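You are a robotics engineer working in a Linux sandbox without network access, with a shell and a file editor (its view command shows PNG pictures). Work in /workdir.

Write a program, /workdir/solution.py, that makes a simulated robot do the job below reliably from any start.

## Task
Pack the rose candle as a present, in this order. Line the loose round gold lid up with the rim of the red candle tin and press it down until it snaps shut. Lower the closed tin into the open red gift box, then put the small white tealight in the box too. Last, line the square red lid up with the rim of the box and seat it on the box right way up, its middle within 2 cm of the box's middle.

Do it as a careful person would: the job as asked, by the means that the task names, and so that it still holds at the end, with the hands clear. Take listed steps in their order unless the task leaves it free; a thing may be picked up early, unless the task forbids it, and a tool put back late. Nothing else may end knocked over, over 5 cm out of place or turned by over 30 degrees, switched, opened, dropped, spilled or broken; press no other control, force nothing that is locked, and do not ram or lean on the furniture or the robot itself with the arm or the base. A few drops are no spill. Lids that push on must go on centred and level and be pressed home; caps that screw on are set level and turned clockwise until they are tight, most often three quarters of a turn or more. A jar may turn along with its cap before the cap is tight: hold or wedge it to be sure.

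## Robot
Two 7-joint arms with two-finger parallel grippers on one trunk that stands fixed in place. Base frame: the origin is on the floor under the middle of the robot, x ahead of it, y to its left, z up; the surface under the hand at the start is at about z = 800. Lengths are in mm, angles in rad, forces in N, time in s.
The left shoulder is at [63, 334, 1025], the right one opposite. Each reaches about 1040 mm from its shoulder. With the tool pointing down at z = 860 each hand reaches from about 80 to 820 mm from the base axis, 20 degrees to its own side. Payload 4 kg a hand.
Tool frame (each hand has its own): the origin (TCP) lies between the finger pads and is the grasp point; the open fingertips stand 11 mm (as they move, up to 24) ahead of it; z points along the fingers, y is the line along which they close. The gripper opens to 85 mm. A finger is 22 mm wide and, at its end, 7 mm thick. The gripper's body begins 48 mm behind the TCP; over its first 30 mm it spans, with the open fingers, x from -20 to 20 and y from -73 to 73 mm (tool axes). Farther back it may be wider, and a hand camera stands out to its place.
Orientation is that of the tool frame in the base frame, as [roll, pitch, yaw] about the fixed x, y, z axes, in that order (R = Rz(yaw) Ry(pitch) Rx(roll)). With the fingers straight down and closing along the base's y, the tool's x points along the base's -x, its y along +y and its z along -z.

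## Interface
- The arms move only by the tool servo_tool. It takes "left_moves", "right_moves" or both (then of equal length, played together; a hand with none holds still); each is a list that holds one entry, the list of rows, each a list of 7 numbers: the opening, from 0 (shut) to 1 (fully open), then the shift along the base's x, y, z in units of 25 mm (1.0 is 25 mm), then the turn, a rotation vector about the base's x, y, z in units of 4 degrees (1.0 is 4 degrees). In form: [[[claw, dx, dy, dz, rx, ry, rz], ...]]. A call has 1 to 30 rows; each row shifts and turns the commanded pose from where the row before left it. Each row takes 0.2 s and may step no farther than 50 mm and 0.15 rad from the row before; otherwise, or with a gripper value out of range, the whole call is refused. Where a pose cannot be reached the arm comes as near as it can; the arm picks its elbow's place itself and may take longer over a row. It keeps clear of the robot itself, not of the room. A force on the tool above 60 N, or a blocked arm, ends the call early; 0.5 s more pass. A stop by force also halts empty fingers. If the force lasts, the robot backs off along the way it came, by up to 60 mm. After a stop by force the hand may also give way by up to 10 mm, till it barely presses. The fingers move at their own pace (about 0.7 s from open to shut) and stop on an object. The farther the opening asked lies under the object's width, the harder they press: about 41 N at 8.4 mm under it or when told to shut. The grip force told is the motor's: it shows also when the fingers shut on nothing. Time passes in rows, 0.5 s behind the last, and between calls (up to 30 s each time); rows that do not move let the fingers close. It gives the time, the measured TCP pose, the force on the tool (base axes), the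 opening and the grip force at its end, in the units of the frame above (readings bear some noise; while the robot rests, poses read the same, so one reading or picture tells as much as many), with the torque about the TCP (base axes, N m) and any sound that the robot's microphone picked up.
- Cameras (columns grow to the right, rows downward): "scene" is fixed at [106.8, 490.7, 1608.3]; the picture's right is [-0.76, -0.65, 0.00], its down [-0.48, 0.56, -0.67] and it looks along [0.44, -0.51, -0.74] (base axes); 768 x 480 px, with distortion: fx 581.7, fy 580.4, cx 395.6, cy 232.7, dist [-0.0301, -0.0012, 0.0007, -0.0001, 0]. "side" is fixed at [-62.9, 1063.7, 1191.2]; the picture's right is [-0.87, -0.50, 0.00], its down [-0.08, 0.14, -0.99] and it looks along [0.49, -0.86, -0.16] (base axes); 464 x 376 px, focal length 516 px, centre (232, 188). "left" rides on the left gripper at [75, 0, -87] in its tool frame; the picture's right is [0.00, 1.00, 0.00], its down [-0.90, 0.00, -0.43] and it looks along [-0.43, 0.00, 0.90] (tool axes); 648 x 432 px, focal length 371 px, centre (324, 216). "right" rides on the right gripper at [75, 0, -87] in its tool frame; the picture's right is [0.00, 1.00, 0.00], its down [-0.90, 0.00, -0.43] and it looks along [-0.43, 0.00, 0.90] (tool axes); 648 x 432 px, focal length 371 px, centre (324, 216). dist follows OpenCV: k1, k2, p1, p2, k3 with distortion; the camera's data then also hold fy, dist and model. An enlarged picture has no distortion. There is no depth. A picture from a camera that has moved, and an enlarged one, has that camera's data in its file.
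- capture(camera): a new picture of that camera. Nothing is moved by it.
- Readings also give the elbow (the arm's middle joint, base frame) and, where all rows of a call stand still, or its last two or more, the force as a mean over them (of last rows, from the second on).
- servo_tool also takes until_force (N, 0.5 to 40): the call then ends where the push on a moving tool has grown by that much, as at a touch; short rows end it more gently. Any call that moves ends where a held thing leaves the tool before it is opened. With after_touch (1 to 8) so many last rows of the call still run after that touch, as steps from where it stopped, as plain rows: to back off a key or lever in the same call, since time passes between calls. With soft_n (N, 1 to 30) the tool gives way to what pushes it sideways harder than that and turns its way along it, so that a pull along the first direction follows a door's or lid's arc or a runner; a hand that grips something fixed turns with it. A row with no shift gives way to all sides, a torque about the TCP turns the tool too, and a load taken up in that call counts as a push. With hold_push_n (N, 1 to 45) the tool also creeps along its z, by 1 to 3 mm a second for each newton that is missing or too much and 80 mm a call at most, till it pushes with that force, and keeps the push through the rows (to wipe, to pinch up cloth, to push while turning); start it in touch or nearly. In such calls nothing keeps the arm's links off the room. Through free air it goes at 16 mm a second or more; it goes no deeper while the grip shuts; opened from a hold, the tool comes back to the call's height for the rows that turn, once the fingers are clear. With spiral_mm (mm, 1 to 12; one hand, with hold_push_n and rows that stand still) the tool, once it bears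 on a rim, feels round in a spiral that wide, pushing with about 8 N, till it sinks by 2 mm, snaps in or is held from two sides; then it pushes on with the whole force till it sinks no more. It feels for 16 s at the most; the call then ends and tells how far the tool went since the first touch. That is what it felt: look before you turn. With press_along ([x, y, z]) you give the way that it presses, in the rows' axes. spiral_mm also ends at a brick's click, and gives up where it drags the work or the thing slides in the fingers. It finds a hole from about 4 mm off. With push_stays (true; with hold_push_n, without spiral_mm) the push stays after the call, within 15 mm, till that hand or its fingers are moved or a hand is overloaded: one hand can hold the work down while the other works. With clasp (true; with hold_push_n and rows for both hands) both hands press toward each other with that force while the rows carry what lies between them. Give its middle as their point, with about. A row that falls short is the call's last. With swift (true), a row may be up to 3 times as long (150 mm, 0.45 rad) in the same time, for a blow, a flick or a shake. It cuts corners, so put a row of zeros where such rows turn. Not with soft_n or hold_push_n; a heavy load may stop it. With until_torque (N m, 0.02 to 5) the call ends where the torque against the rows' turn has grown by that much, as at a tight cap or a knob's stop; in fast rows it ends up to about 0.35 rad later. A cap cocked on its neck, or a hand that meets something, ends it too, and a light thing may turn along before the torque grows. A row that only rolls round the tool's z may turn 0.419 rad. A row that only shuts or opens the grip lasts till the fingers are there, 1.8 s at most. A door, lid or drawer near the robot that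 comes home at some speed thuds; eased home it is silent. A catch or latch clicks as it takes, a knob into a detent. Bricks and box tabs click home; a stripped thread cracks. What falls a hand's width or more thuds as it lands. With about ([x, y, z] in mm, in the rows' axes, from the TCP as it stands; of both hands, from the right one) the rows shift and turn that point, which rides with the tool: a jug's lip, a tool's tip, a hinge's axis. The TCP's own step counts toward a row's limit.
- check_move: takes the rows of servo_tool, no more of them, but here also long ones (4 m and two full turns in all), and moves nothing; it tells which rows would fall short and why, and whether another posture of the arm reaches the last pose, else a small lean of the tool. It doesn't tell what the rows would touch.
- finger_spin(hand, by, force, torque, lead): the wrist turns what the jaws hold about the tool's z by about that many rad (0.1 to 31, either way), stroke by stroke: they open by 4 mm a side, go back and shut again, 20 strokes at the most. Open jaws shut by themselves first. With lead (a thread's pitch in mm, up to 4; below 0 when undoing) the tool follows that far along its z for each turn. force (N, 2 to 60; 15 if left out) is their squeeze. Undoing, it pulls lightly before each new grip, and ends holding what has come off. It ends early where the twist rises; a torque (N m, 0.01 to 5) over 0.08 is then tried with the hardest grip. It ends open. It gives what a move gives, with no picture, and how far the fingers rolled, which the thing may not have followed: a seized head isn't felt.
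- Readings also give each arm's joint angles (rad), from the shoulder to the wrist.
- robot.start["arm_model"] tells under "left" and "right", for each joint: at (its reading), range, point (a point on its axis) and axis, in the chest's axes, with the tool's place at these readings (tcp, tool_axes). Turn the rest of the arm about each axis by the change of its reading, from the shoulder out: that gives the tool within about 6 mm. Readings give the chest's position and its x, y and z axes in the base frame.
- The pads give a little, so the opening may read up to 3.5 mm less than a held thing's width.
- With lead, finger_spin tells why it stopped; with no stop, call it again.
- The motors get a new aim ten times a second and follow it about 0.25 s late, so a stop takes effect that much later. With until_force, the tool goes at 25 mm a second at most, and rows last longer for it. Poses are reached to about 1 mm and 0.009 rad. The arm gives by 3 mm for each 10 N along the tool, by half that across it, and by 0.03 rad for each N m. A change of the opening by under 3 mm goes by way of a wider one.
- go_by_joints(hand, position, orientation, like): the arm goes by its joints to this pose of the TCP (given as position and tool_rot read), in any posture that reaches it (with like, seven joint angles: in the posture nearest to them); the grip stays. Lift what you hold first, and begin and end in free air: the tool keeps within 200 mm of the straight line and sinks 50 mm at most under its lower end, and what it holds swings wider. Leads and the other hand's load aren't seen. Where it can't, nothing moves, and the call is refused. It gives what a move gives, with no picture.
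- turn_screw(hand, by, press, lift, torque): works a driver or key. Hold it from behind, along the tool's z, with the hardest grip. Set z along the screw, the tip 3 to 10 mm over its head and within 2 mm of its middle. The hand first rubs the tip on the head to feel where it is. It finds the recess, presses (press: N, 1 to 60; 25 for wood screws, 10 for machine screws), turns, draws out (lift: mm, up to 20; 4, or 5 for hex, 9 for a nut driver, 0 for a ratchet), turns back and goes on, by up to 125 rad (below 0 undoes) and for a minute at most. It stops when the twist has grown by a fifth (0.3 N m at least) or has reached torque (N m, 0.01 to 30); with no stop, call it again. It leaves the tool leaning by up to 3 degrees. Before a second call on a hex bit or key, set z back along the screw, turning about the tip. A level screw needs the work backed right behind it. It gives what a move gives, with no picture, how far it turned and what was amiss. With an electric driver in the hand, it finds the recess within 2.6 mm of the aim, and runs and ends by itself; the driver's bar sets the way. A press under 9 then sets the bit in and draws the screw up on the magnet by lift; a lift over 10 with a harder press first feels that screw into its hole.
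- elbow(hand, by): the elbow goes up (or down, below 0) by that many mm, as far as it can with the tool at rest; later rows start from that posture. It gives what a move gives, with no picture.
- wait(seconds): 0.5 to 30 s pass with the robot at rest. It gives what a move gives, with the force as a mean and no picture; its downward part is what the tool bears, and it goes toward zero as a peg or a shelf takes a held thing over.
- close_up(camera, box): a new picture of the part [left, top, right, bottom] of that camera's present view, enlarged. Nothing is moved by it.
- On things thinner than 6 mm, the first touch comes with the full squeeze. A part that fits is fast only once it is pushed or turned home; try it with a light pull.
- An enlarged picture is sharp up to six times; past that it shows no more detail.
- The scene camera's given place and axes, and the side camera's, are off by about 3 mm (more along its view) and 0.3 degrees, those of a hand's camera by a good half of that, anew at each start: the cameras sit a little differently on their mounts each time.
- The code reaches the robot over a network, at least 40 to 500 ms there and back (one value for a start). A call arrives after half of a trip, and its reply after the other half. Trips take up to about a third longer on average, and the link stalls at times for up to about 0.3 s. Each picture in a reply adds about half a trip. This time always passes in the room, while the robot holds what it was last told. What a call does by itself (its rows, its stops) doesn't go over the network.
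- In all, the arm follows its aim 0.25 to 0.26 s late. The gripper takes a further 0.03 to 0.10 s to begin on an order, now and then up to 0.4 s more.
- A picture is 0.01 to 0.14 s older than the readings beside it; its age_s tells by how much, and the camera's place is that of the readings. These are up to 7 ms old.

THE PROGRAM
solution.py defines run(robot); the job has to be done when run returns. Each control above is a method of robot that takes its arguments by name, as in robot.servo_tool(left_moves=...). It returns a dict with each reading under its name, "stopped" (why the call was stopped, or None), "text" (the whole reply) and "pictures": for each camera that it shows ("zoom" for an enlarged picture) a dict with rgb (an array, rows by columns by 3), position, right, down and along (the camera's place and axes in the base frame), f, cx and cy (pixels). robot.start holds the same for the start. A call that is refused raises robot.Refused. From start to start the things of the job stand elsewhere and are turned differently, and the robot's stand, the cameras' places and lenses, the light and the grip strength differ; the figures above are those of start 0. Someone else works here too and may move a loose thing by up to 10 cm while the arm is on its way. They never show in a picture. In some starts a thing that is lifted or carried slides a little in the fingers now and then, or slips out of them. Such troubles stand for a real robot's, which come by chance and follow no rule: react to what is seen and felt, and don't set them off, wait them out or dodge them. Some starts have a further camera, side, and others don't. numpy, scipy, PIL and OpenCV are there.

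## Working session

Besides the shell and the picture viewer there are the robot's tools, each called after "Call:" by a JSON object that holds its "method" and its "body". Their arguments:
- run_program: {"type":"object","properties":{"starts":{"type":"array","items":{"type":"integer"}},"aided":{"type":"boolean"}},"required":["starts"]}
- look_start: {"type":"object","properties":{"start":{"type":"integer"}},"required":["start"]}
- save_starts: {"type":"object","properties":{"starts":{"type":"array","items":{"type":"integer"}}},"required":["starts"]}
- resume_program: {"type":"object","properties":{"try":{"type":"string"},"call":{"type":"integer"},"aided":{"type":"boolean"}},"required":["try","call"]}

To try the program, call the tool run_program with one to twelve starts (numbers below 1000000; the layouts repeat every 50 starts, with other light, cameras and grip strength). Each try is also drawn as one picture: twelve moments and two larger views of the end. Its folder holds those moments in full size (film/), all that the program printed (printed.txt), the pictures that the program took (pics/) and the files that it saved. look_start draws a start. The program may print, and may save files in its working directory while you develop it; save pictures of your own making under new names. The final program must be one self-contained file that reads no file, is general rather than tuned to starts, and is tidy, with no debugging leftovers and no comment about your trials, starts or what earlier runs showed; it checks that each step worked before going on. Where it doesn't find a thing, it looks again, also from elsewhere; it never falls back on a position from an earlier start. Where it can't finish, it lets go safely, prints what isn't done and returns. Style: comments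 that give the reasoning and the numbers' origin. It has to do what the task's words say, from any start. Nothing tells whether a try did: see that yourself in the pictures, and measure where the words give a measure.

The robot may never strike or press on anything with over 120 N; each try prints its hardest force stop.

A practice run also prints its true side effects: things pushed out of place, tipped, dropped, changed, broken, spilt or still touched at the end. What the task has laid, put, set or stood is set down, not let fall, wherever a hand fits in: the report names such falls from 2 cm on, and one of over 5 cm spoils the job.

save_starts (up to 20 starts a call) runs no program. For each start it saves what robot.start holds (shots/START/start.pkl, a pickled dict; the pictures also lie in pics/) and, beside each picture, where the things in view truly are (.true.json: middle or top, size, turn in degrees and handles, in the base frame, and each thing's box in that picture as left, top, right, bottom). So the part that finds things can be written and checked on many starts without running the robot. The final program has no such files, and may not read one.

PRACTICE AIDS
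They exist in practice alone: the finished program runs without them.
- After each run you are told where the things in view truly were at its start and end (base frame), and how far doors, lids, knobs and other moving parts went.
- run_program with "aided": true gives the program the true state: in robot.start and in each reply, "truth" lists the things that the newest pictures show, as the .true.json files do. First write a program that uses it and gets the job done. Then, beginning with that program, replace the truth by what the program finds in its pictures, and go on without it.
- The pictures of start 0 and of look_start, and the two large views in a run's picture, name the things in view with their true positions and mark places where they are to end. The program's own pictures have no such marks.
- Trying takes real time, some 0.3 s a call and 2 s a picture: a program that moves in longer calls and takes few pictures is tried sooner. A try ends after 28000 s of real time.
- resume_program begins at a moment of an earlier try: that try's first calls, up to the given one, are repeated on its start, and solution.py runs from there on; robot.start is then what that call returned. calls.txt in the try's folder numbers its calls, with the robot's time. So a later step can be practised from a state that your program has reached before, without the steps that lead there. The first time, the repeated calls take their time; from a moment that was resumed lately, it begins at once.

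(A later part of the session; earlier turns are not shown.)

View /workdir/pics/m_scene0.png

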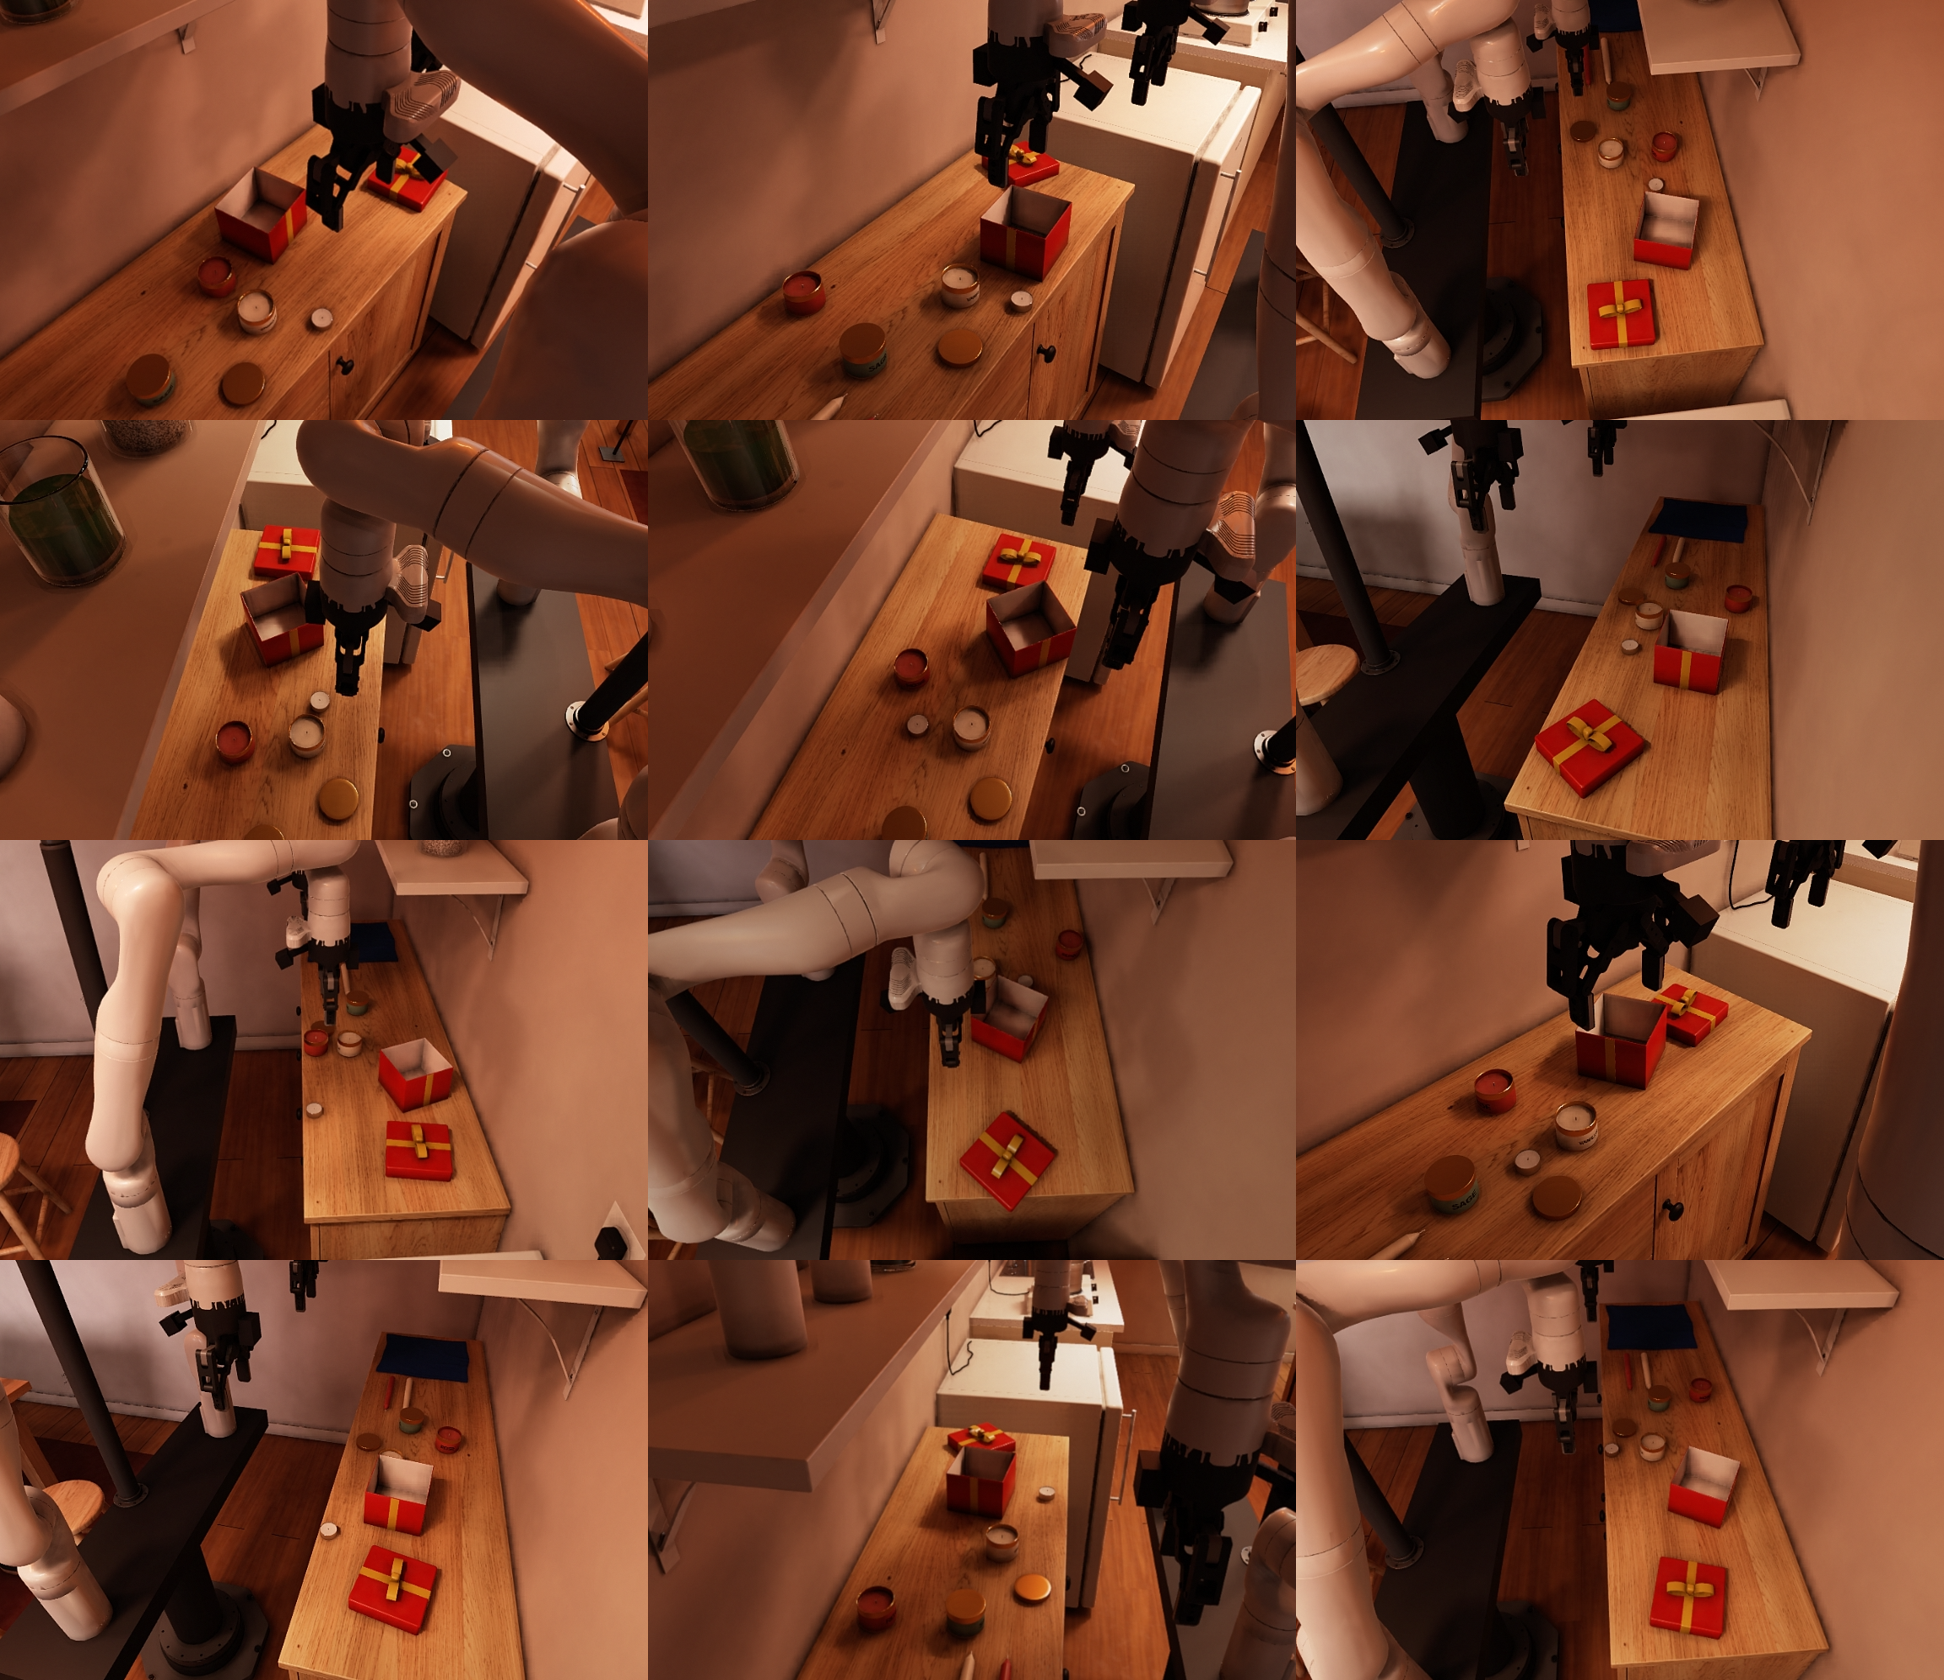

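View /workdir/pics/m_left0.png

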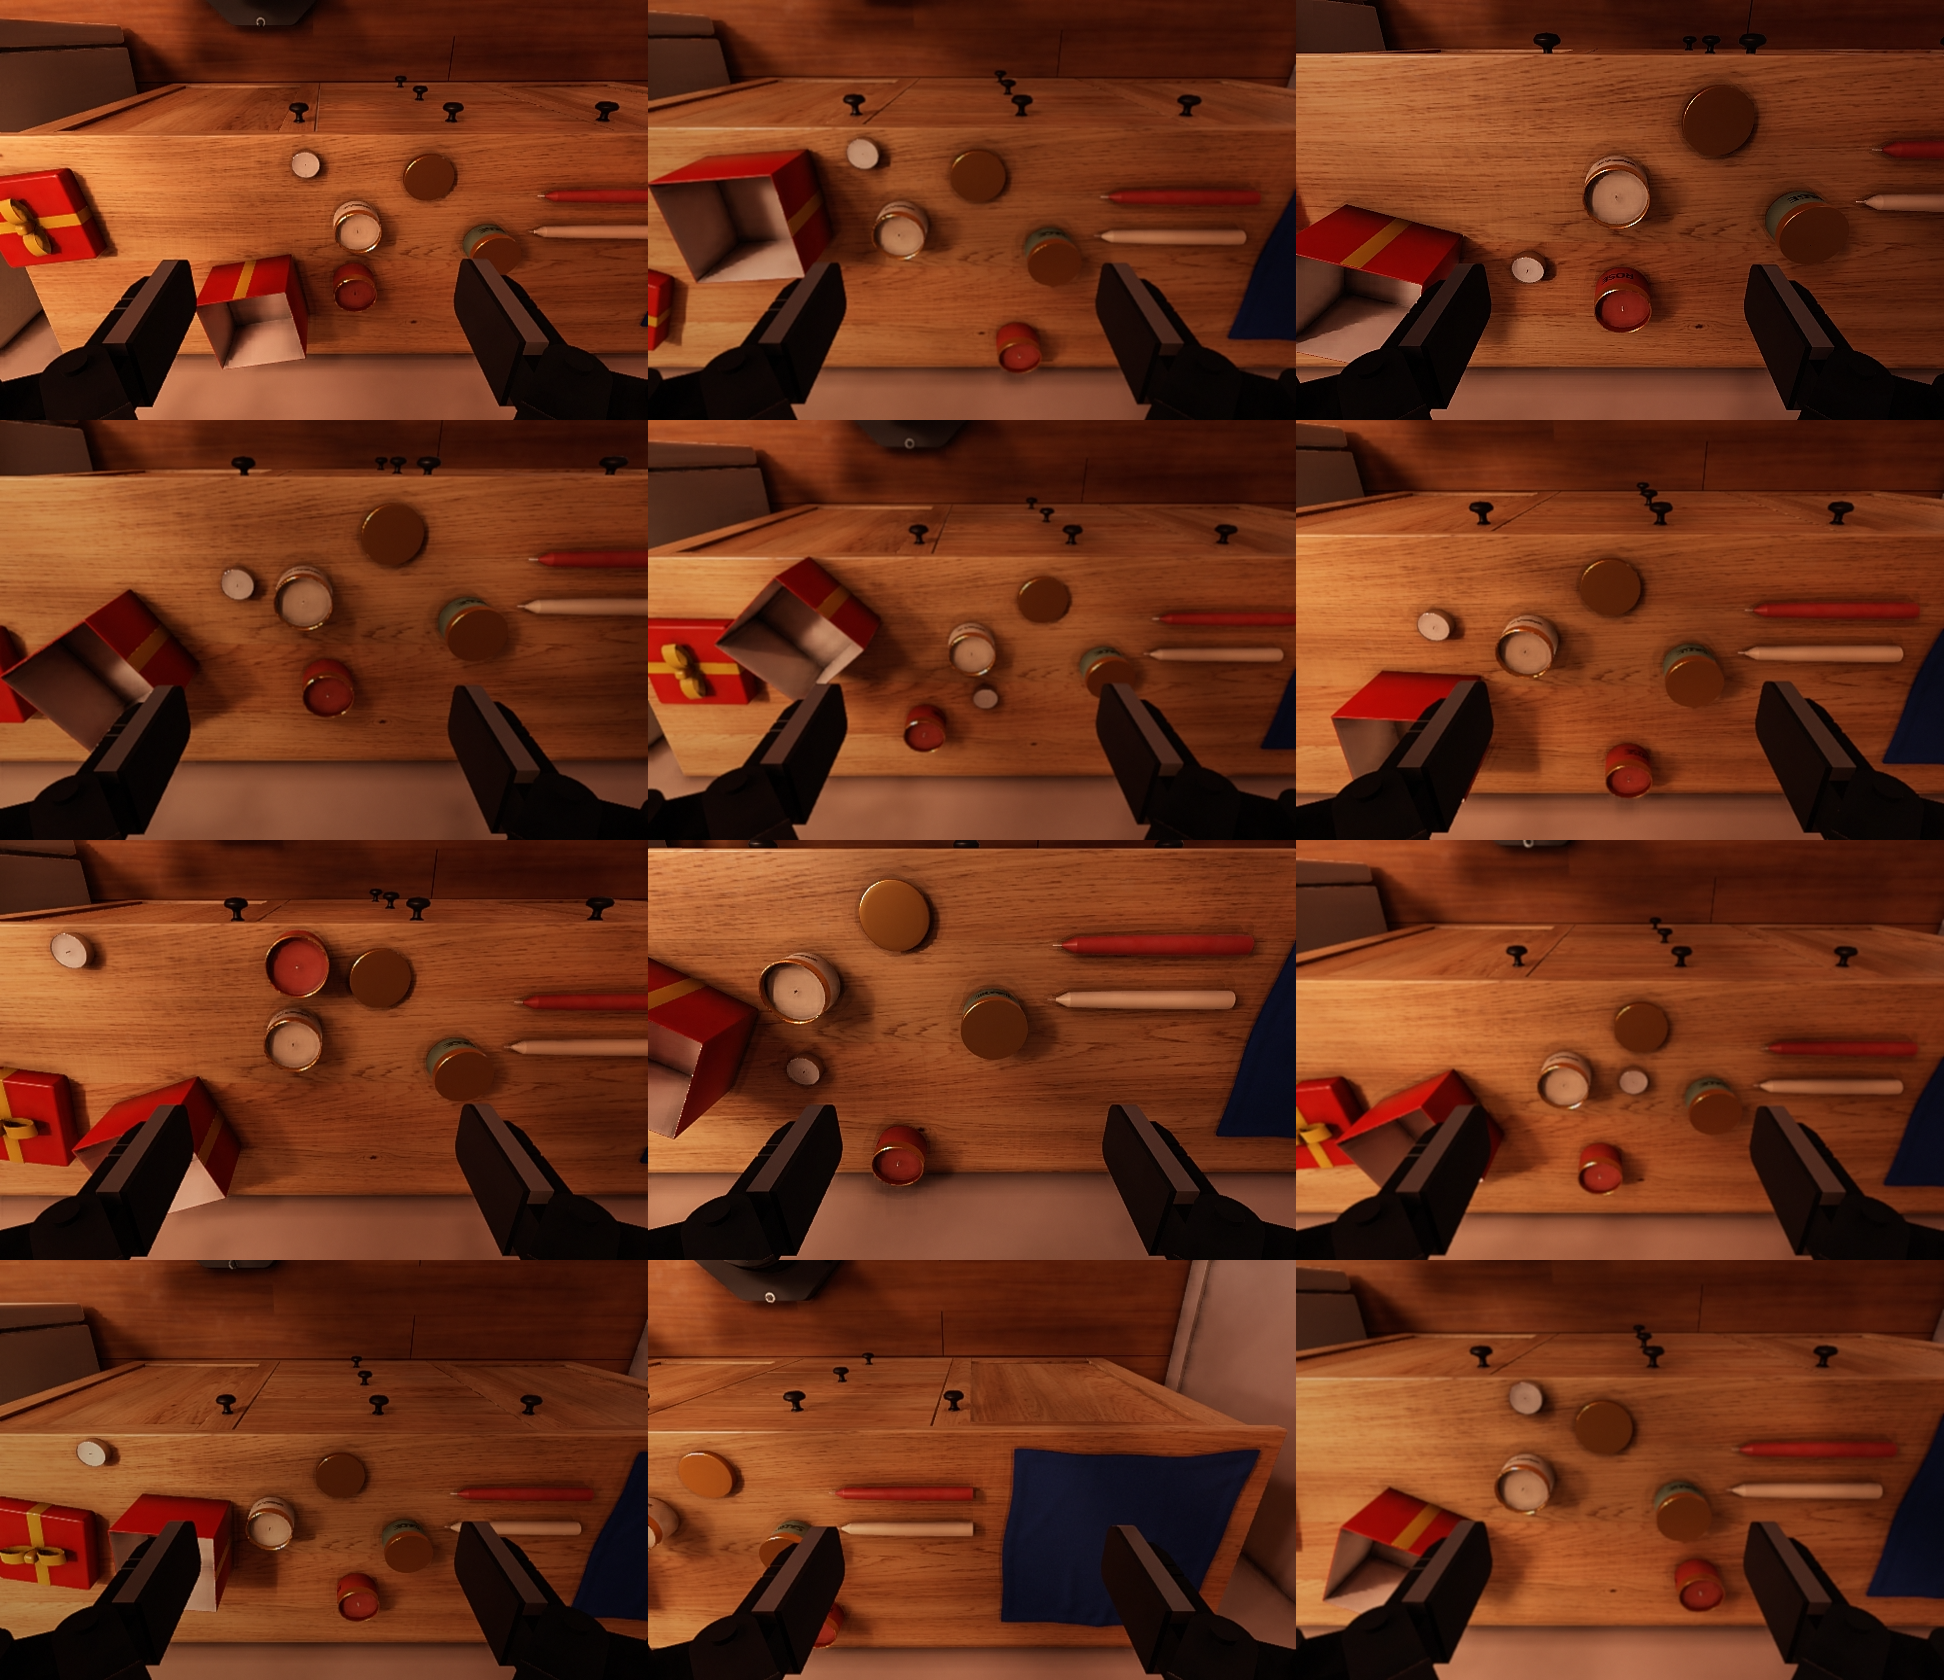

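```bash
cd /workdir; cat > base.py <<'E'
import numpy as np, time, pickle
from scipy.spatial.transform import Rotation as Rot
DOWN=np.diag([-1.,1,-1])
def pose(yaw=0,lean=0):
    return Rot.from_euler('z',yaw,degrees=True).as_matrix()@Rot.from_euler('y',-lean,degrees=True).as_matrix()@DOWN
class H:
    def __init__(s,robot,side):
        s.robot=robot; s.side=side; s.r=robot.start; s.claw=min(1,s.r[side+'_opening']/85)
    @property
    def p(s): return np.array(s.r[s.side+'_position'])
    @property
    def R(s): return Rot.from_euler('xyz',s.r[s.side+'_tool_rot']).as_matrix()
    def rows(s,p=None,R=None,claw=None,step=35,n=1):
        if claw is not None: s.claw=claw
        d=np.zeros(3) if p is None else np.array(p,float)-s.p
        w=np.zeros(3) if R is None else Rot.from_matrix(R@s.R.T).as_rotvec()
        n=int(max(n,np.ceil(np.linalg.norm(d)/step),np.ceil(np.linalg.norm(w)/0.13)))
        return [[s.claw,*(d/n/25).tolist(),*(np.degrees(w)/n/4).tolist()]]*n
    def go(s,p=None,R=None,claw=None,step=35,n=1,**k):
        s.r=s.robot.servo_tool(**{s.side+'_moves':[s.rows(p,R,claw,step,n)]},**k)
        r=s.r; sd=s.side
        print(sd,'aim',None if p is None else np.round(p,1),'t',r['time'],'p',r[sd+'_position'],r[sd+'_tool_rot'],'F',r[sd+'_force'],'T',r[sd+'_torque'],'op',r[sd+'_opening'],r[sd+'_finger_force'],'elb',r[sd+'_elbow'],'stop',r['stopped'],list(r.get('pictures',{})))
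        return r
def things(r):
    return r.get('truth')
E
cat base.py > solution.py; cat >> solution.py <<'E'
def run(robot):
    print(robot.start['truth'])
    print(dir(robot))
    L=H(robot,'left'); Rr=H(robot,'right')
    r=L.go([440,330,1000],pose())
    print(r['text']); print(r.keys())
    r=L.go([440,330,880],pose())
    r=robot.capture(camera='left'); print(r['text'], r.keys())
    r=robot.close_up(camera='left',box=[224,130,424,300]); print(r['text'],{k:(v if k!='rgb' else v.shape) for k,v in r['pictures']['zoom'].items()})
    r=L.go([560,260,930],pose())
    r=L.go([622,230,915],pose())
    r=robot.close_up(camera='left',box=[224,130,424,300])
    r=L.go([622,230,980],pose())
    r=L.go([649,79,980],pose())
    r=robot.capture(camera='side')
    r=robot.capture(camera='scene')
    r=L.go([449,250,1000],pose())
    r=Rr.go([502,-234,920],pose(7))
    r=robot.close_up(camera='right',box=[174,116,474,316])
    r=Rr.go([502,-234,920],pose(97))
    r=robot.close_up(camera='right',box=[174,116,474,316])
    r=robot.close_up(camera='side',box=[240,200,330,270])
    r=robot.check_move(left_moves=[[[1,14,-3,-6,0,0,0]]]); print(r['text'],r.keys())
E
```

```text
(no output)
```

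Call:
{"method": "run_program", "body": {"starts": [0], "aided": true}}

```text
start 0: the program ran to its end; ended at 19 s after 18 calls; force stops 0; side effects: none; picture: runs/002_start0/film.png
truly, at the start (base frame, mm): rose tin candle middle [622.0, 230.0, 823.0], turned 35.0 degrees; gift box middle [649.0, 79.0, 848.0], turned -79.0 degrees; tealight middle [417.0, 158.0, 808.0], turned -175.0 degrees; box lid middle [502.0, -234.0, 826.0], turned -173.0 degrees; glass storage jar middle [678.0, 130.0, 1442.0], turned -90.0 degrees; jar candle middle [678.0, 310.0, 1405.0], turned -90.0 degrees; vanilla tin candle middle [510.0, 230.0, 823.0], turned -90.0 degrees; tin lid middle [440.0, 330.0, 805.0], turned -90.0 degrees
truly, at the end (base frame, mm): rose tin candle middle [622.0, 230.0, 823.0], turned 35.0 degrees; gift box middle [649.0, 79.0, 848.0], turned -79.0 degrees; tealight middle [417.0, 158.0, 808.0], turned -175.0 degrees; box lid middle [502.0, -234.0, 826.0], turned -173.0 degrees; vanilla tin candle middle [510.0, 230.0, 823.0], turned -90.0 degrees; tin lid middle [440.0, 330.0, 805.0], turned -90.0 degrees; tin lid middle [550.0, 430.0, 844.0], turned -90.0 degrees; sage tin candle middle [550.0, 430.0, 823.0], turned -90.0 degrees; taper candle middle [469.0, 590.0, 809.0], turned 5.0 degrees; top sideboard drawer middle [522.0, 400.0, 630.0], slid to 0.0 (shut 0.0, open 308.0); taper candle middle [529.0, 590.0, 809.0], turned 5.0 degrees
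truly, parts that move: top sideboard drawer slides from 0 (shut) to 308 (open) mm: 0 at the start, 0 to 0 on the way, 0 at the end
ce', 'left_torque', 'left_opening', 'left_finger_force', 'left_joint angles', 'left_elbow', 'right_position', 'right_tool_rot', 'right_force', 'right_torque', 'right_opening', 'right_finger_force', 'right_joint angles', 'right_elbow', "left joints allow a turn about the tool's z of", 'chest position', 'chest axes', 'truth', 'pictures'])
left aim [440 330 880] t 4.2 p [439.6, 329.7, 878.4] [-3.141, -0.001, 3.14] F [0.0, 1.0, 0.6] T [-0.01, -0.01, -0.01] op 85.3 0.0 elb [226.2, 387.6, 1409.2] stop None []
taken dict_keys(['stopped', 'text', 'taken', 'truth', 'pictures'])
2.54 times; it has an f, cx and cy of its own {'position': array([364.4, 329.7, 967.2]), 'right': array([ 6.e-04,  1.e+00, -9.e-04]), 'down': array([ 9.022e-01, -1.000e-04,  4.312e-01]), 'along': array([ 0.4312, -0.0011, -0.9022]), 'f': 943.1, 'cx': 324.0, 'cy': 218.5, 'age_s': 0.117, 'rgb': (432, 648, 3)}
left aim [560 260 930] t 6.3 p [562.5, 260.2, 930.7] [3.14, -0.001, 3.142] F [1.0, -0.3, -0.5] T [0.04, 0.07, -0.02] op 85.3 0.1 elb [295.8, 361.7, 1372.6] stop None []
left aim [622 230 915] t 7.3 p [623.0, 231.2, 916.4] [3.141, -0.003, 3.14] F [1.0, -0.6, 1.6] T [0.01, 0.01, 0.0] op 85.3 0.1 elb [349.0, 344.7, 1330.2] stop None []
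left aim [622 230 980] t 8.7 p [622.1, 231.1, 980.1] [3.141, 0.007, 3.141] F [-0.6, 0.2, -0.3] T [-0.02, 0.03, 0.03] op 85.3 0.0 elb [332.9, 344.7, 1347.0] stop None []
left aim [649  79 980] t 10.6 p [645.5, 103.0, 977.0] [3.128, -0.011, -3.133] F [-2.7, 0.7, -3.5] T [-0.13, -0.22, 0.01] op 85.3 0.1 elb [380.1, 252.8, 1289.6] stop stopped in row 5 (left hand): the arm was blocked; the commanded pose is now the measured one []
left aim [ 449  250 1000] t 13.4 p [451.8, 249.4, 1003.0] [3.138, 0.004, -3.14] F [0.8, -0.1, -0.1] T [0.05, 0.02, 0.01] op 85.3 0.2 elb [178.5, 354.6, 1428.3] stop None []
right aim [ 502 -234  920] t 15.7 p [503.0, -235.5, 919.2] [-3.141, -0.002, -3.025] F [0.2, -0.1, 0.9] T [-0.01, 0.03, -0.02] op 85.3 0.0 elb [259.5, -342.1, 1397.7] stop None []
right aim [ 502 -234  920] t 18.8 p [501.3, -234.1, 920.3] [-3.135, 0.003, -1.88] F [0.2, 0.2, 0.2] T [0.01, -0.03, 0.02] op 85.3 0.0 elb [437.4, -503.1, 1078.0] stop None []
left hand would fall short: row 1 (row 1: joint 4 at its end (1 is at the shoulder); short by 37.0 mm and 0.0 rad; no clear posture reaches the last pose from here; it does with the tool turned by [0.0, -0.524, 0.0] rad about the base axes) dict_keys(['stopped', 'text', 'left hand would fall short', 'truth', 'pictures'])
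```

```bash
cd /workdir; ls -R runs/002_start0; cat runs/002_start0/calls.txt | cut -c1-200; cat runs/002_start0/printed.txt | cut -c1-1500 | head -60
```

```text
runs/002_start0:
calls.txt
film
film.png
pics
printed.txt
solution.py

runs/002_start0/film:
00_0s.png
01_0s.png
02_6s.png
03_6s.png
04_6s.png
05_11s.png
06_11s.png
07_19s.png
08_19s.png
09_19s.png
10_19s.png
11_19s.png

runs/002_start0/pics:
000_left.json
000_left.png
000_right.json
000_right.png
000_scene.json
000_scene.png
000_side.json
000_side.png
003_left.json
003_left.png
004_zoom.json
004_zoom.png
008_zoom.json
008_zoom.png
011_side.json
011_side.png
012_scene.json
012_scene.png
015_zoom.json
015_zoom.png
018_zoom.json
018_zoom.png
019_zoom.json
019_zoom.png
1 2.7 s servo_tool
2 4.2 s servo_tool
3 4.3 s capture
4 4.5 s close_up
5 6.3 s servo_tool
6 7.3 s servo_tool
7 7.5 s close_up
8 8.7 s servo_tool
9 10.6 s servo_tool
10 10.8 s capture
11 11.0 s capture
12 13.4 s servo_tool
13 15.7 s servo_tool
14 15.8 s close_up
15 18.8 s servo_tool
16 19.0 s close_up
17 19.2 s close_up
18 19.4 s check_move
[{'name': 'rose tin candle', 'centre': [622.0, 230.0, 823.0], 'size': [66.0, 66.0, 46.0], 'yaw': 35.0, 'tilt': 0, 'foot_top_z': [800.0, 846.0]}, {'name': 'gift box', 'centre': [649.0, 79.0, 848.0], 'size': [131.0, 131.0, 97.0], 'yaw': -79.0, 'tilt': 0, 'foot_top_z': [800.0, 897.0]}, {'name': 'tealight', 'centre': [417.0, 158.0, 808.0], 'size': [38.0, 38.0, 17.0], 'yaw': -175.0, 'tilt': 0, 'foot_top_z': [800.0, 817.0]}, {'name': 'box lid', 'centre': [502.0, -234.0, 826.0], 'size': [139.0, 139.0, 52.0], 'yaw': -173.0, 'tilt': 0, 'foot_top_z': [800.0, 852.0]}, {'name': 'glass storage jar', 'centre': [678.0, 130.0, 1442.0], 'size': [100.0, 100.0, 164.0], 'yaw': -90.0, 'tilt': 0, 'foot_top_z': [1360.0, 1524.0]}, {'name':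 'jar candle', 'centre': [678.0, 310.0, 1405.0], 'size': [80.0, 80.0, 90.0], 'yaw': -90.0, 'tilt': 0, 'foot_top_z': [1360.0, 1450.0]}, {'name': 'vanilla tin candle', 'centre': [510.0, 230.0, 823.0], 'size': [66.0, 66.0, 46.0], 'yaw': -90.0, 'tilt': 0, 'foot_top_z': [800.0, 846.0]}, {'name': 'tin lid', 'centre': [440.0, 330.0, 805.0], 'size': [72.0, 70.0, 11.0], 'yaw': -90.0, 'tilt': 0, 'foot_top_z': [800.0, 811.0]}]
['Refused', '__class__', '__delattr__', '__dict__', '__dir__', '__doc__', '__eq__', '__firstlineno__', '__format__', '__ge__', '__getattr__', '__getattribute__', '__getstate__', '__gt__', '__hash__', '__init__', '__init_subclass__', '__le__', '__lt__', '__module__', '__ne__', '__new__', '__reduce__', '__reduce_ex__', '__repr__', '__setattr__', '__sizeof__', '__static_attributes__', '__str__', '__subclasshook__', '__weakref__', '_answer', '_n', 'start']
left aim [ 440  330 1000] t 2.7 p [437.2, 329.7, 1000.8] [-3.14, -0.001, 3.142] F [-0.4, 1.1, 0.1] T [-0.01, -0.01, -0.01] op 85.3 0.1 elb [149.0, 360.6, 1437.3] stop None []
time: 2.7
left_position: [437.2, 329.7, 1000.8]
left_tool_rot: [-3.14, -0.001, 3.142]
left_force: [-0.4, 1.1, 0.1]
left_torque: [-0.01, -0.01, -0.01]
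left_opening: 85.3
left_finger_force: 0.1
left_joint angles: [-0.264, 0.234, -0.321, 1.758, 0.079, 1.164, 3.061]
left_elbow: [149.0, 360.6, 1437.3]
right_position: [445.0, -115.2, 1126.7]
right_tool_rot: [3.141, 0.0, -3.141]
right_force: [0.3, -0.1, -0.2]
right_torque: [-0.01, 0.0, -0.01]
right_opening: 85.3
right_finger_force: 0.0
right_joint angles: [0.248, 0.333, -0.394, 1.222, 0.126, 1.609, 2.524]
right_elbow: [192.9, -303.2, 1425.2]
left joints allow a turn about the tool's z of: [0.0, -6.283]
chest position: [0.0, 0.1, 1024.9]
chest axes: [[1.0, 0.0, 0.0], [0.0, 1.0, 0.0], [0.0, 0.0, 1.0]]
dict_keys(['stopped', 'text', 'time', 'left_position', 'left_tool_rot', 'left_force', 'left_torque', 'left_opening', 'left_finger_force', 'left_joint angles', 'left_elbow', 'right_position', 'right_tool_rot', 'right_force', 'right_torque', 'right_opening', 'right_finger_force', 'right_joint angles', 'right_elbow', "left joints allow a turn about the tool's z of", 'chest position', 'chest axes', 'truth', 'pictures'])
left aim [440 330 880] t 4.2 p [439.6, 329.7, 878.4] [-3.141, -0.001, 3.14] F [0.0, 1.0, 0.6] T [-0.01, -0.01, -0.01] op 85.3 0.0 elb [226.2, 387.6, 1409.2] stop None []
taken dict_keys(['stopped', 'text', 'taken', 'truth', 'pictures'])
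2.54 times; it has an f, cx and cy of its own {'position': array([364.4, 329.7, 967.2]), 'right': array([ 6.e-04,  1.e+00, -9.e-04]), 'down': array([ 9.022e-01, -1.000e-04,  4.312e-01]), 'along': array([ 0.4312, -0.0011, -0.9022]), 'f': 943.1, 'cx': 324.0, 'cy': 218.5, 'age_s': 0.117, 'rgb': (432, 648, 3)}
left aim [560 260 930] t 6.3 p [562.5, 260.2, 930.7] [3.14, -0.001, 3.142] F [1.0, -0.3, -0.5] T [0.04, 0.07, -0.02] op 85.3 0.1 elb [295.8, 361.7, 1372.6] stop None []
left aim [622 230 915] t 7.3 p [623.0, 231.2, 916.4] [3.141, -0.003, 3.14] F [1.0, -0.6, 1.6] T [0.01, 0.01, 0.0] op 85.3 0.1 elb [349.0, 344.7, 1330.2] stop None []
left aim [622 230 980] t 8.7 p [622.1, 231.1, 980.1] [3.141, 0.007, 3.141] F [-0.6, 0.2, -0.3] T [-0.02, 0.03, 0.03] op 85.3 0.0 elb [332.9, 344.7, 1347.0] stop None []
left aim [649  79 980] t 10.6 p [645.5, 103.0, 977.0] [3.128, -0.011, -3.133] F [-2.7, 0.7, -3.5] T [-0.13, -0.22, 0.01] op 85.3 0.1 elb [380.1, 252.8, 1289.6] stop stopped in row 5 (left hand): the arm was blocked; the commanded pose is now the measured one []
left aim [ 449  250 1000] t 13.4 p [451.8, 249.4, 1003.0] [3.138, 0.004, -3.14] F [0.8, -0.1, -0.1] T [0.05, 0.02, 0.01] op 85.3 0.2 elb [178.5, 354.6, 1428.3] stop None []
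right aim [ 502 -234  920] t 15.7 p [503.0, -235.5, 919.2] [-3.141, -0.002, -3.025] F [0.2, -0.1, 0.9] T [-0.01, 0.03, -0.02] op 85.3 0.0 elb [259.5, -342.1, 1397.7] stop None []
right aim [ 502 -234  920] t 18.8 p [501.3, -234.1, 920.3] [-3.135, 0.003, -1.88] F [0.2, 0.2, 0.2] T [0.01, -0.03, 0.02] op 85.3 0.0 elb [437.4, -503.1, 1078.0] stop None []
left hand would fall short: row 1 (row 1: joint 4 at its end (1 is at the shoulder); short by 37.0 mm and 0.0 rad; no clear posture reaches the last pose from here; it does with the tool turned by [0.0, -0.524, 0.0] rad about the base axes) dict_keys(['stopped', 'text', 'left hand would fall short', 'truth', 'pictures'])
```

View /workdir/runs/002_start0/film.png

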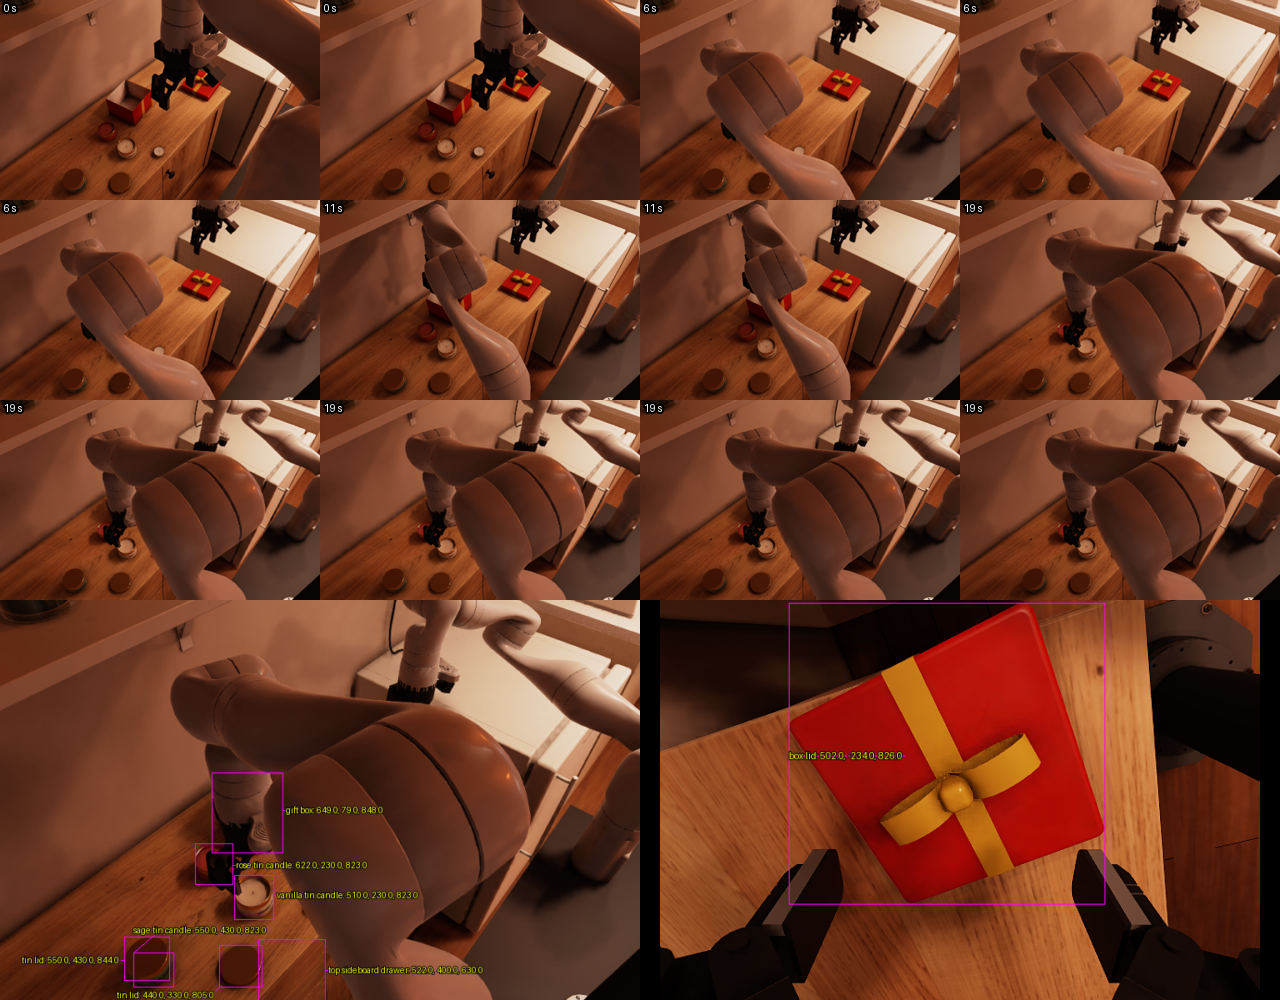

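```bash
cd /workdir; cat > mont.py <<'E'
import sys
from PIL import Image, ImageDraw
def mont(files,out,cols=3,w=648,h=432,label=True):
    rows=(len(files)+cols-1)//cols
    W=Image.new('RGB',(w*cols,h*rows))
    for i,f in enumerate(files):
        im=Image.open(f).convert('RGB'); s=min(w/im.width,h/im.height); im=im.resize((int(im.width*s),int(im.height*s)),Image.LANCZOS)
        if label: ImageDraw.Draw(im).text((3,3),'/'.join(f.split('/')[-3:]).replace('/pics',''),fill=(0,255,255))
        W.paste(im,((i%cols)*w,(i//cols)*h))
    W.save(out)
if __name__=='__main__':
    import os
    mont(sys.argv[2:],sys.argv[1],cols=int(os.environ.get('C',3)),w=int(os.environ.get('W',648)),h=int(os.environ.get('H',432)))
E
P=runs/002_start0/pics; python3 mont.py pics/a.png $P/003_left.png $P/004_zoom.png $P/008_zoom.png $P/011_side.png $P/012_scene.png $P/015_zoom.png $P/018_zoom.png $P/019_zoom.png
```

```text
(no output)
```

View /workdir/pics/a.png

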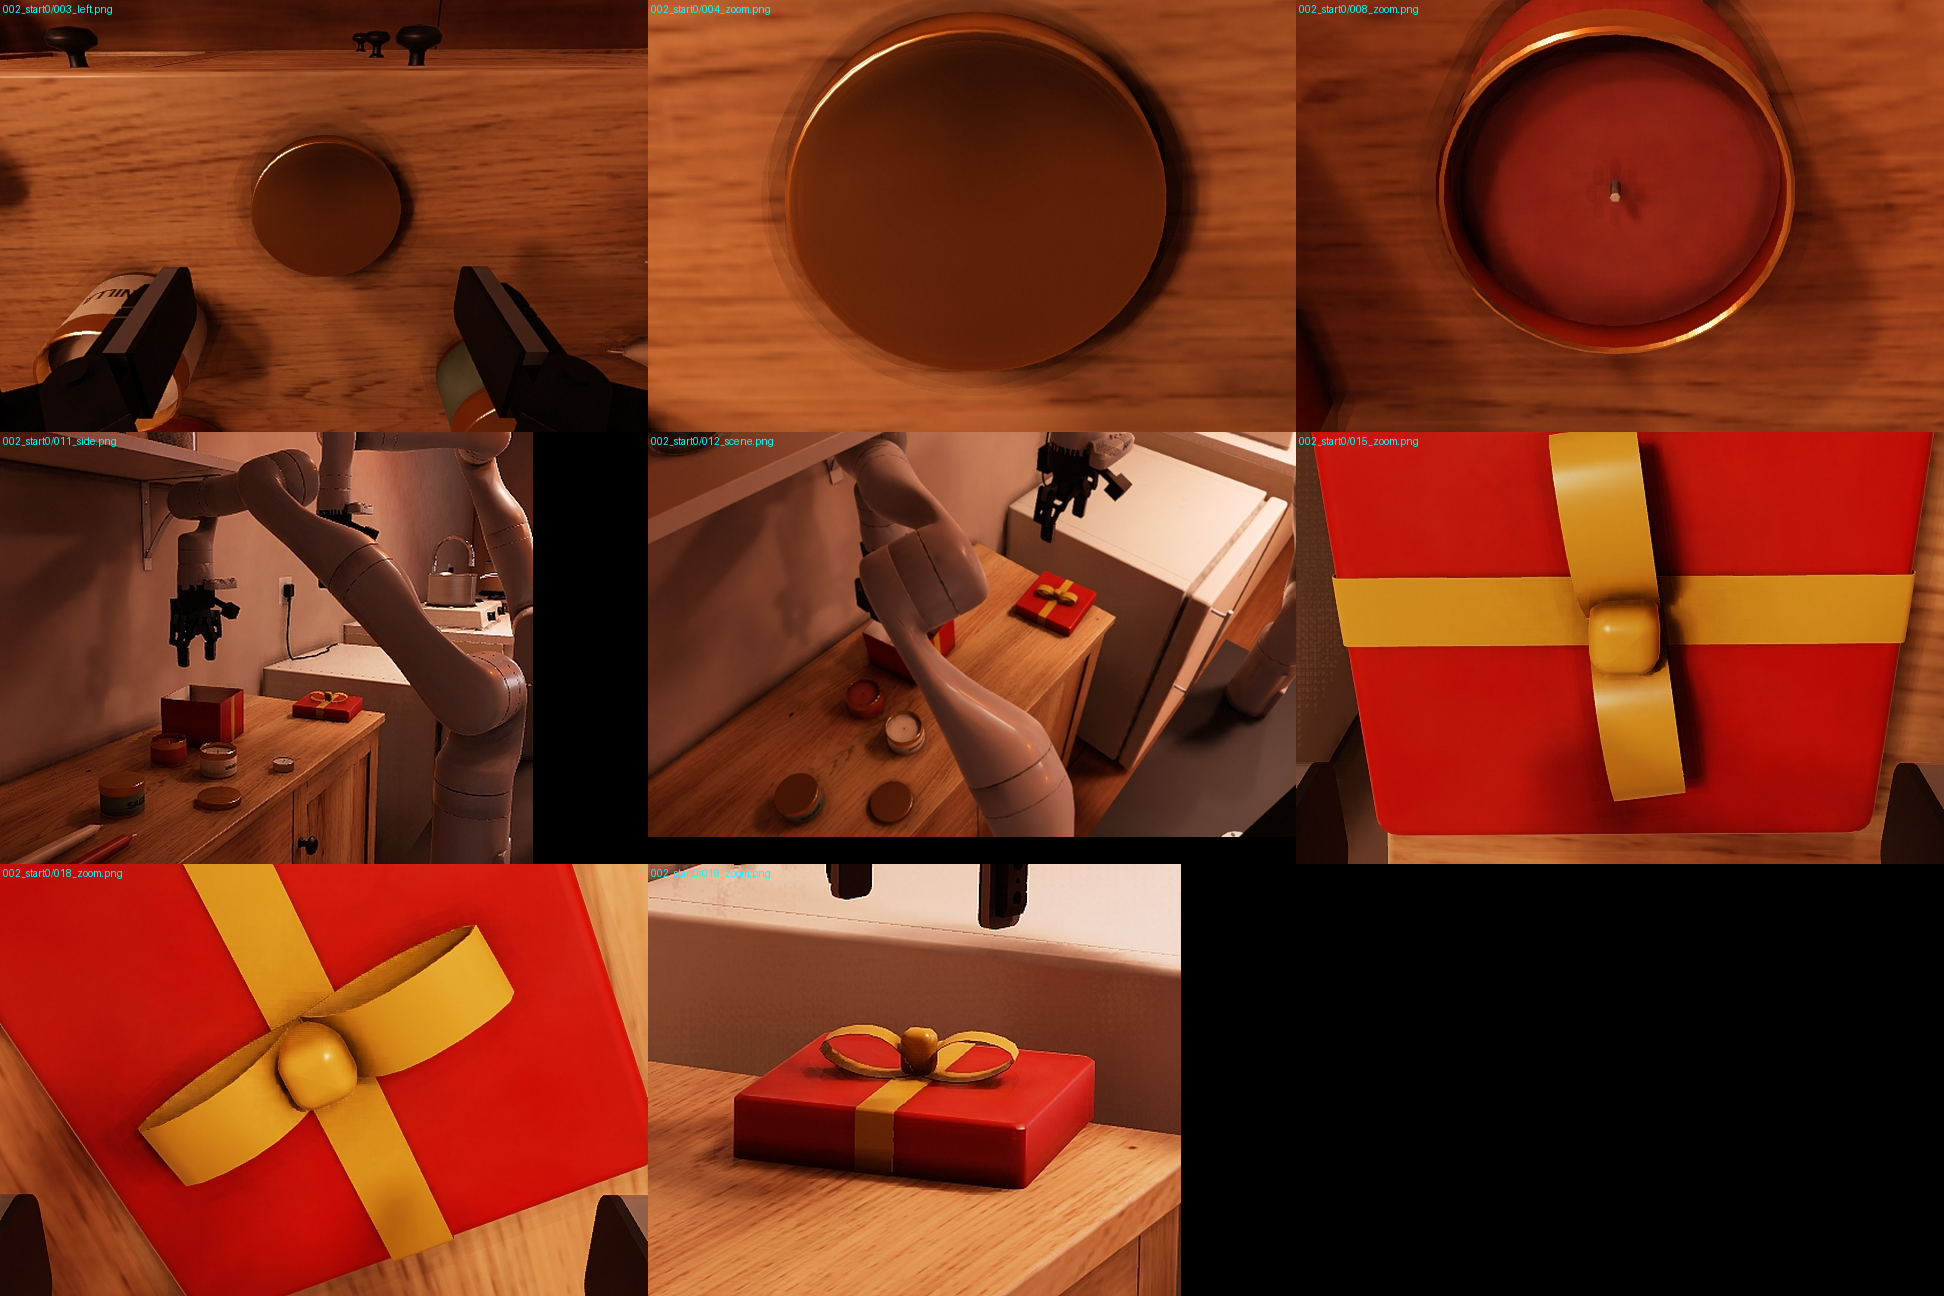

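```bash
cd /workdir; cat > base.py <<'E'
import numpy as np, time, pickle
from scipy.spatial.transform import Rotation as Rot
DOWN=np.diag([-1.,1,-1])
def pose(yaw=0,lean=0):
    return Rot.from_euler('z',yaw,degrees=True).as_matrix()@Rot.from_euler('y',-lean,degrees=True).as_matrix()@DOWN
class H:
    def __init__(s,robot,side):
        s.robot=robot; s.side=side; s.r=robot.start; s.claw=min(1,s.r[side+'_opening']/85); s.sync()
    def sync(s): s.cp=s.p; s.cR=s.R
    @property
    def p(s): return np.array(s.r[s.side+'_position'])
    @property
    def R(s): return Rot.from_euler('xyz',s.r[s.side+'_tool_rot']).as_matrix()
    def rows(s,p=None,R=None,claw=None,step=35,n=1):
        if claw is not None: s.claw=claw
        d=np.zeros(3) if p is None else np.array(p,float)-s.cp
        w=np.zeros(3) if R is None else Rot.from_matrix(R@s.cR.T).as_rotvec()
        n=int(max(n,np.ceil(np.linalg.norm(d)/step),np.ceil(np.linalg.norm(w)/0.13)))
        s.cp=s.cp+d; s.cR=Rot.from_rotvec(w).as_matrix()@s.cR
        return [[s.claw,*(d/n/25).tolist(),*(np.degrees(w)/n/4).tolist()]]*n
    def show(s,tag=''):
        r=s.r; sd=s.side
        print(sd[0],tag,'t',r['time'],'p',r[sd+'_position'],r[sd+'_tool_rot'],'F',r[sd+'_force'],'T',r[sd+'_torque'],'op',r[sd+'_opening'],r[sd+'_finger_force'],'q',r[sd+'_joint angles'],'stop',r['stopped'],{k:v for k,v in r.items() if k not in('stopped','text','time','truth','pictures') and not k.startswith(('left_','right_','chest'))})
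    def go(s,p=None,R=None,claw=None,step=35,n=1,**k):
        s.r=s.robot.servo_tool(**{s.side+'_moves':[s.rows(p,R,claw,step,n)]},**k)
        if s.r['stopped']: s.sync()
        s.show('aim %s'%(None if p is None else np.round(p,1)))
        return s.r
def thing(r,name,near=None):
    c=[t for t in r['truth'] if t['name']==name]
    if near is not None: c.sort(key=lambda t:np.linalg.norm(np.array(t['centre'])-near))
    return c[0] if c else None
E
cat base.py > solution.py; cat >> solution.py <<'E'
def run(robot):
    L=H(robot,'left'); Rr=H(robot,'right')
    # the hand seen from the side
    L.go([330,330,1050],pose(30)); L.go()
    robot.close_up(camera='side',box=[170,20,464,330])
    L.go([330,330,1050],pose(120)); L.go()
    robot.close_up(camera='side',box=[170,20,464,330])
    L.go(claw=70/85,n=4)
    robot.close_up(camera='side',box=[240,160,400,310])
    L.go(claw=38/85,n=4)
    robot.close_up(camera='side',box=[240,160,400,310])
    L.go(claw=1,n=4)
    L.go([330,330,1050],pose(30))
    # the shelf from below
    L.go([480,330,1100],pose(10,60)); L.go()
    robot.capture(camera='left')
    L.go([480,130,1100],pose(-10,70)); L.go()
    robot.capture(camera='left')
    L.go([400,450,1100],pose(25,65)); L.go()
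    robot.capture(camera='left')
    robot.close_up(camera='side',box=[80,0,260,140])
E
```

```text
(no output)
```

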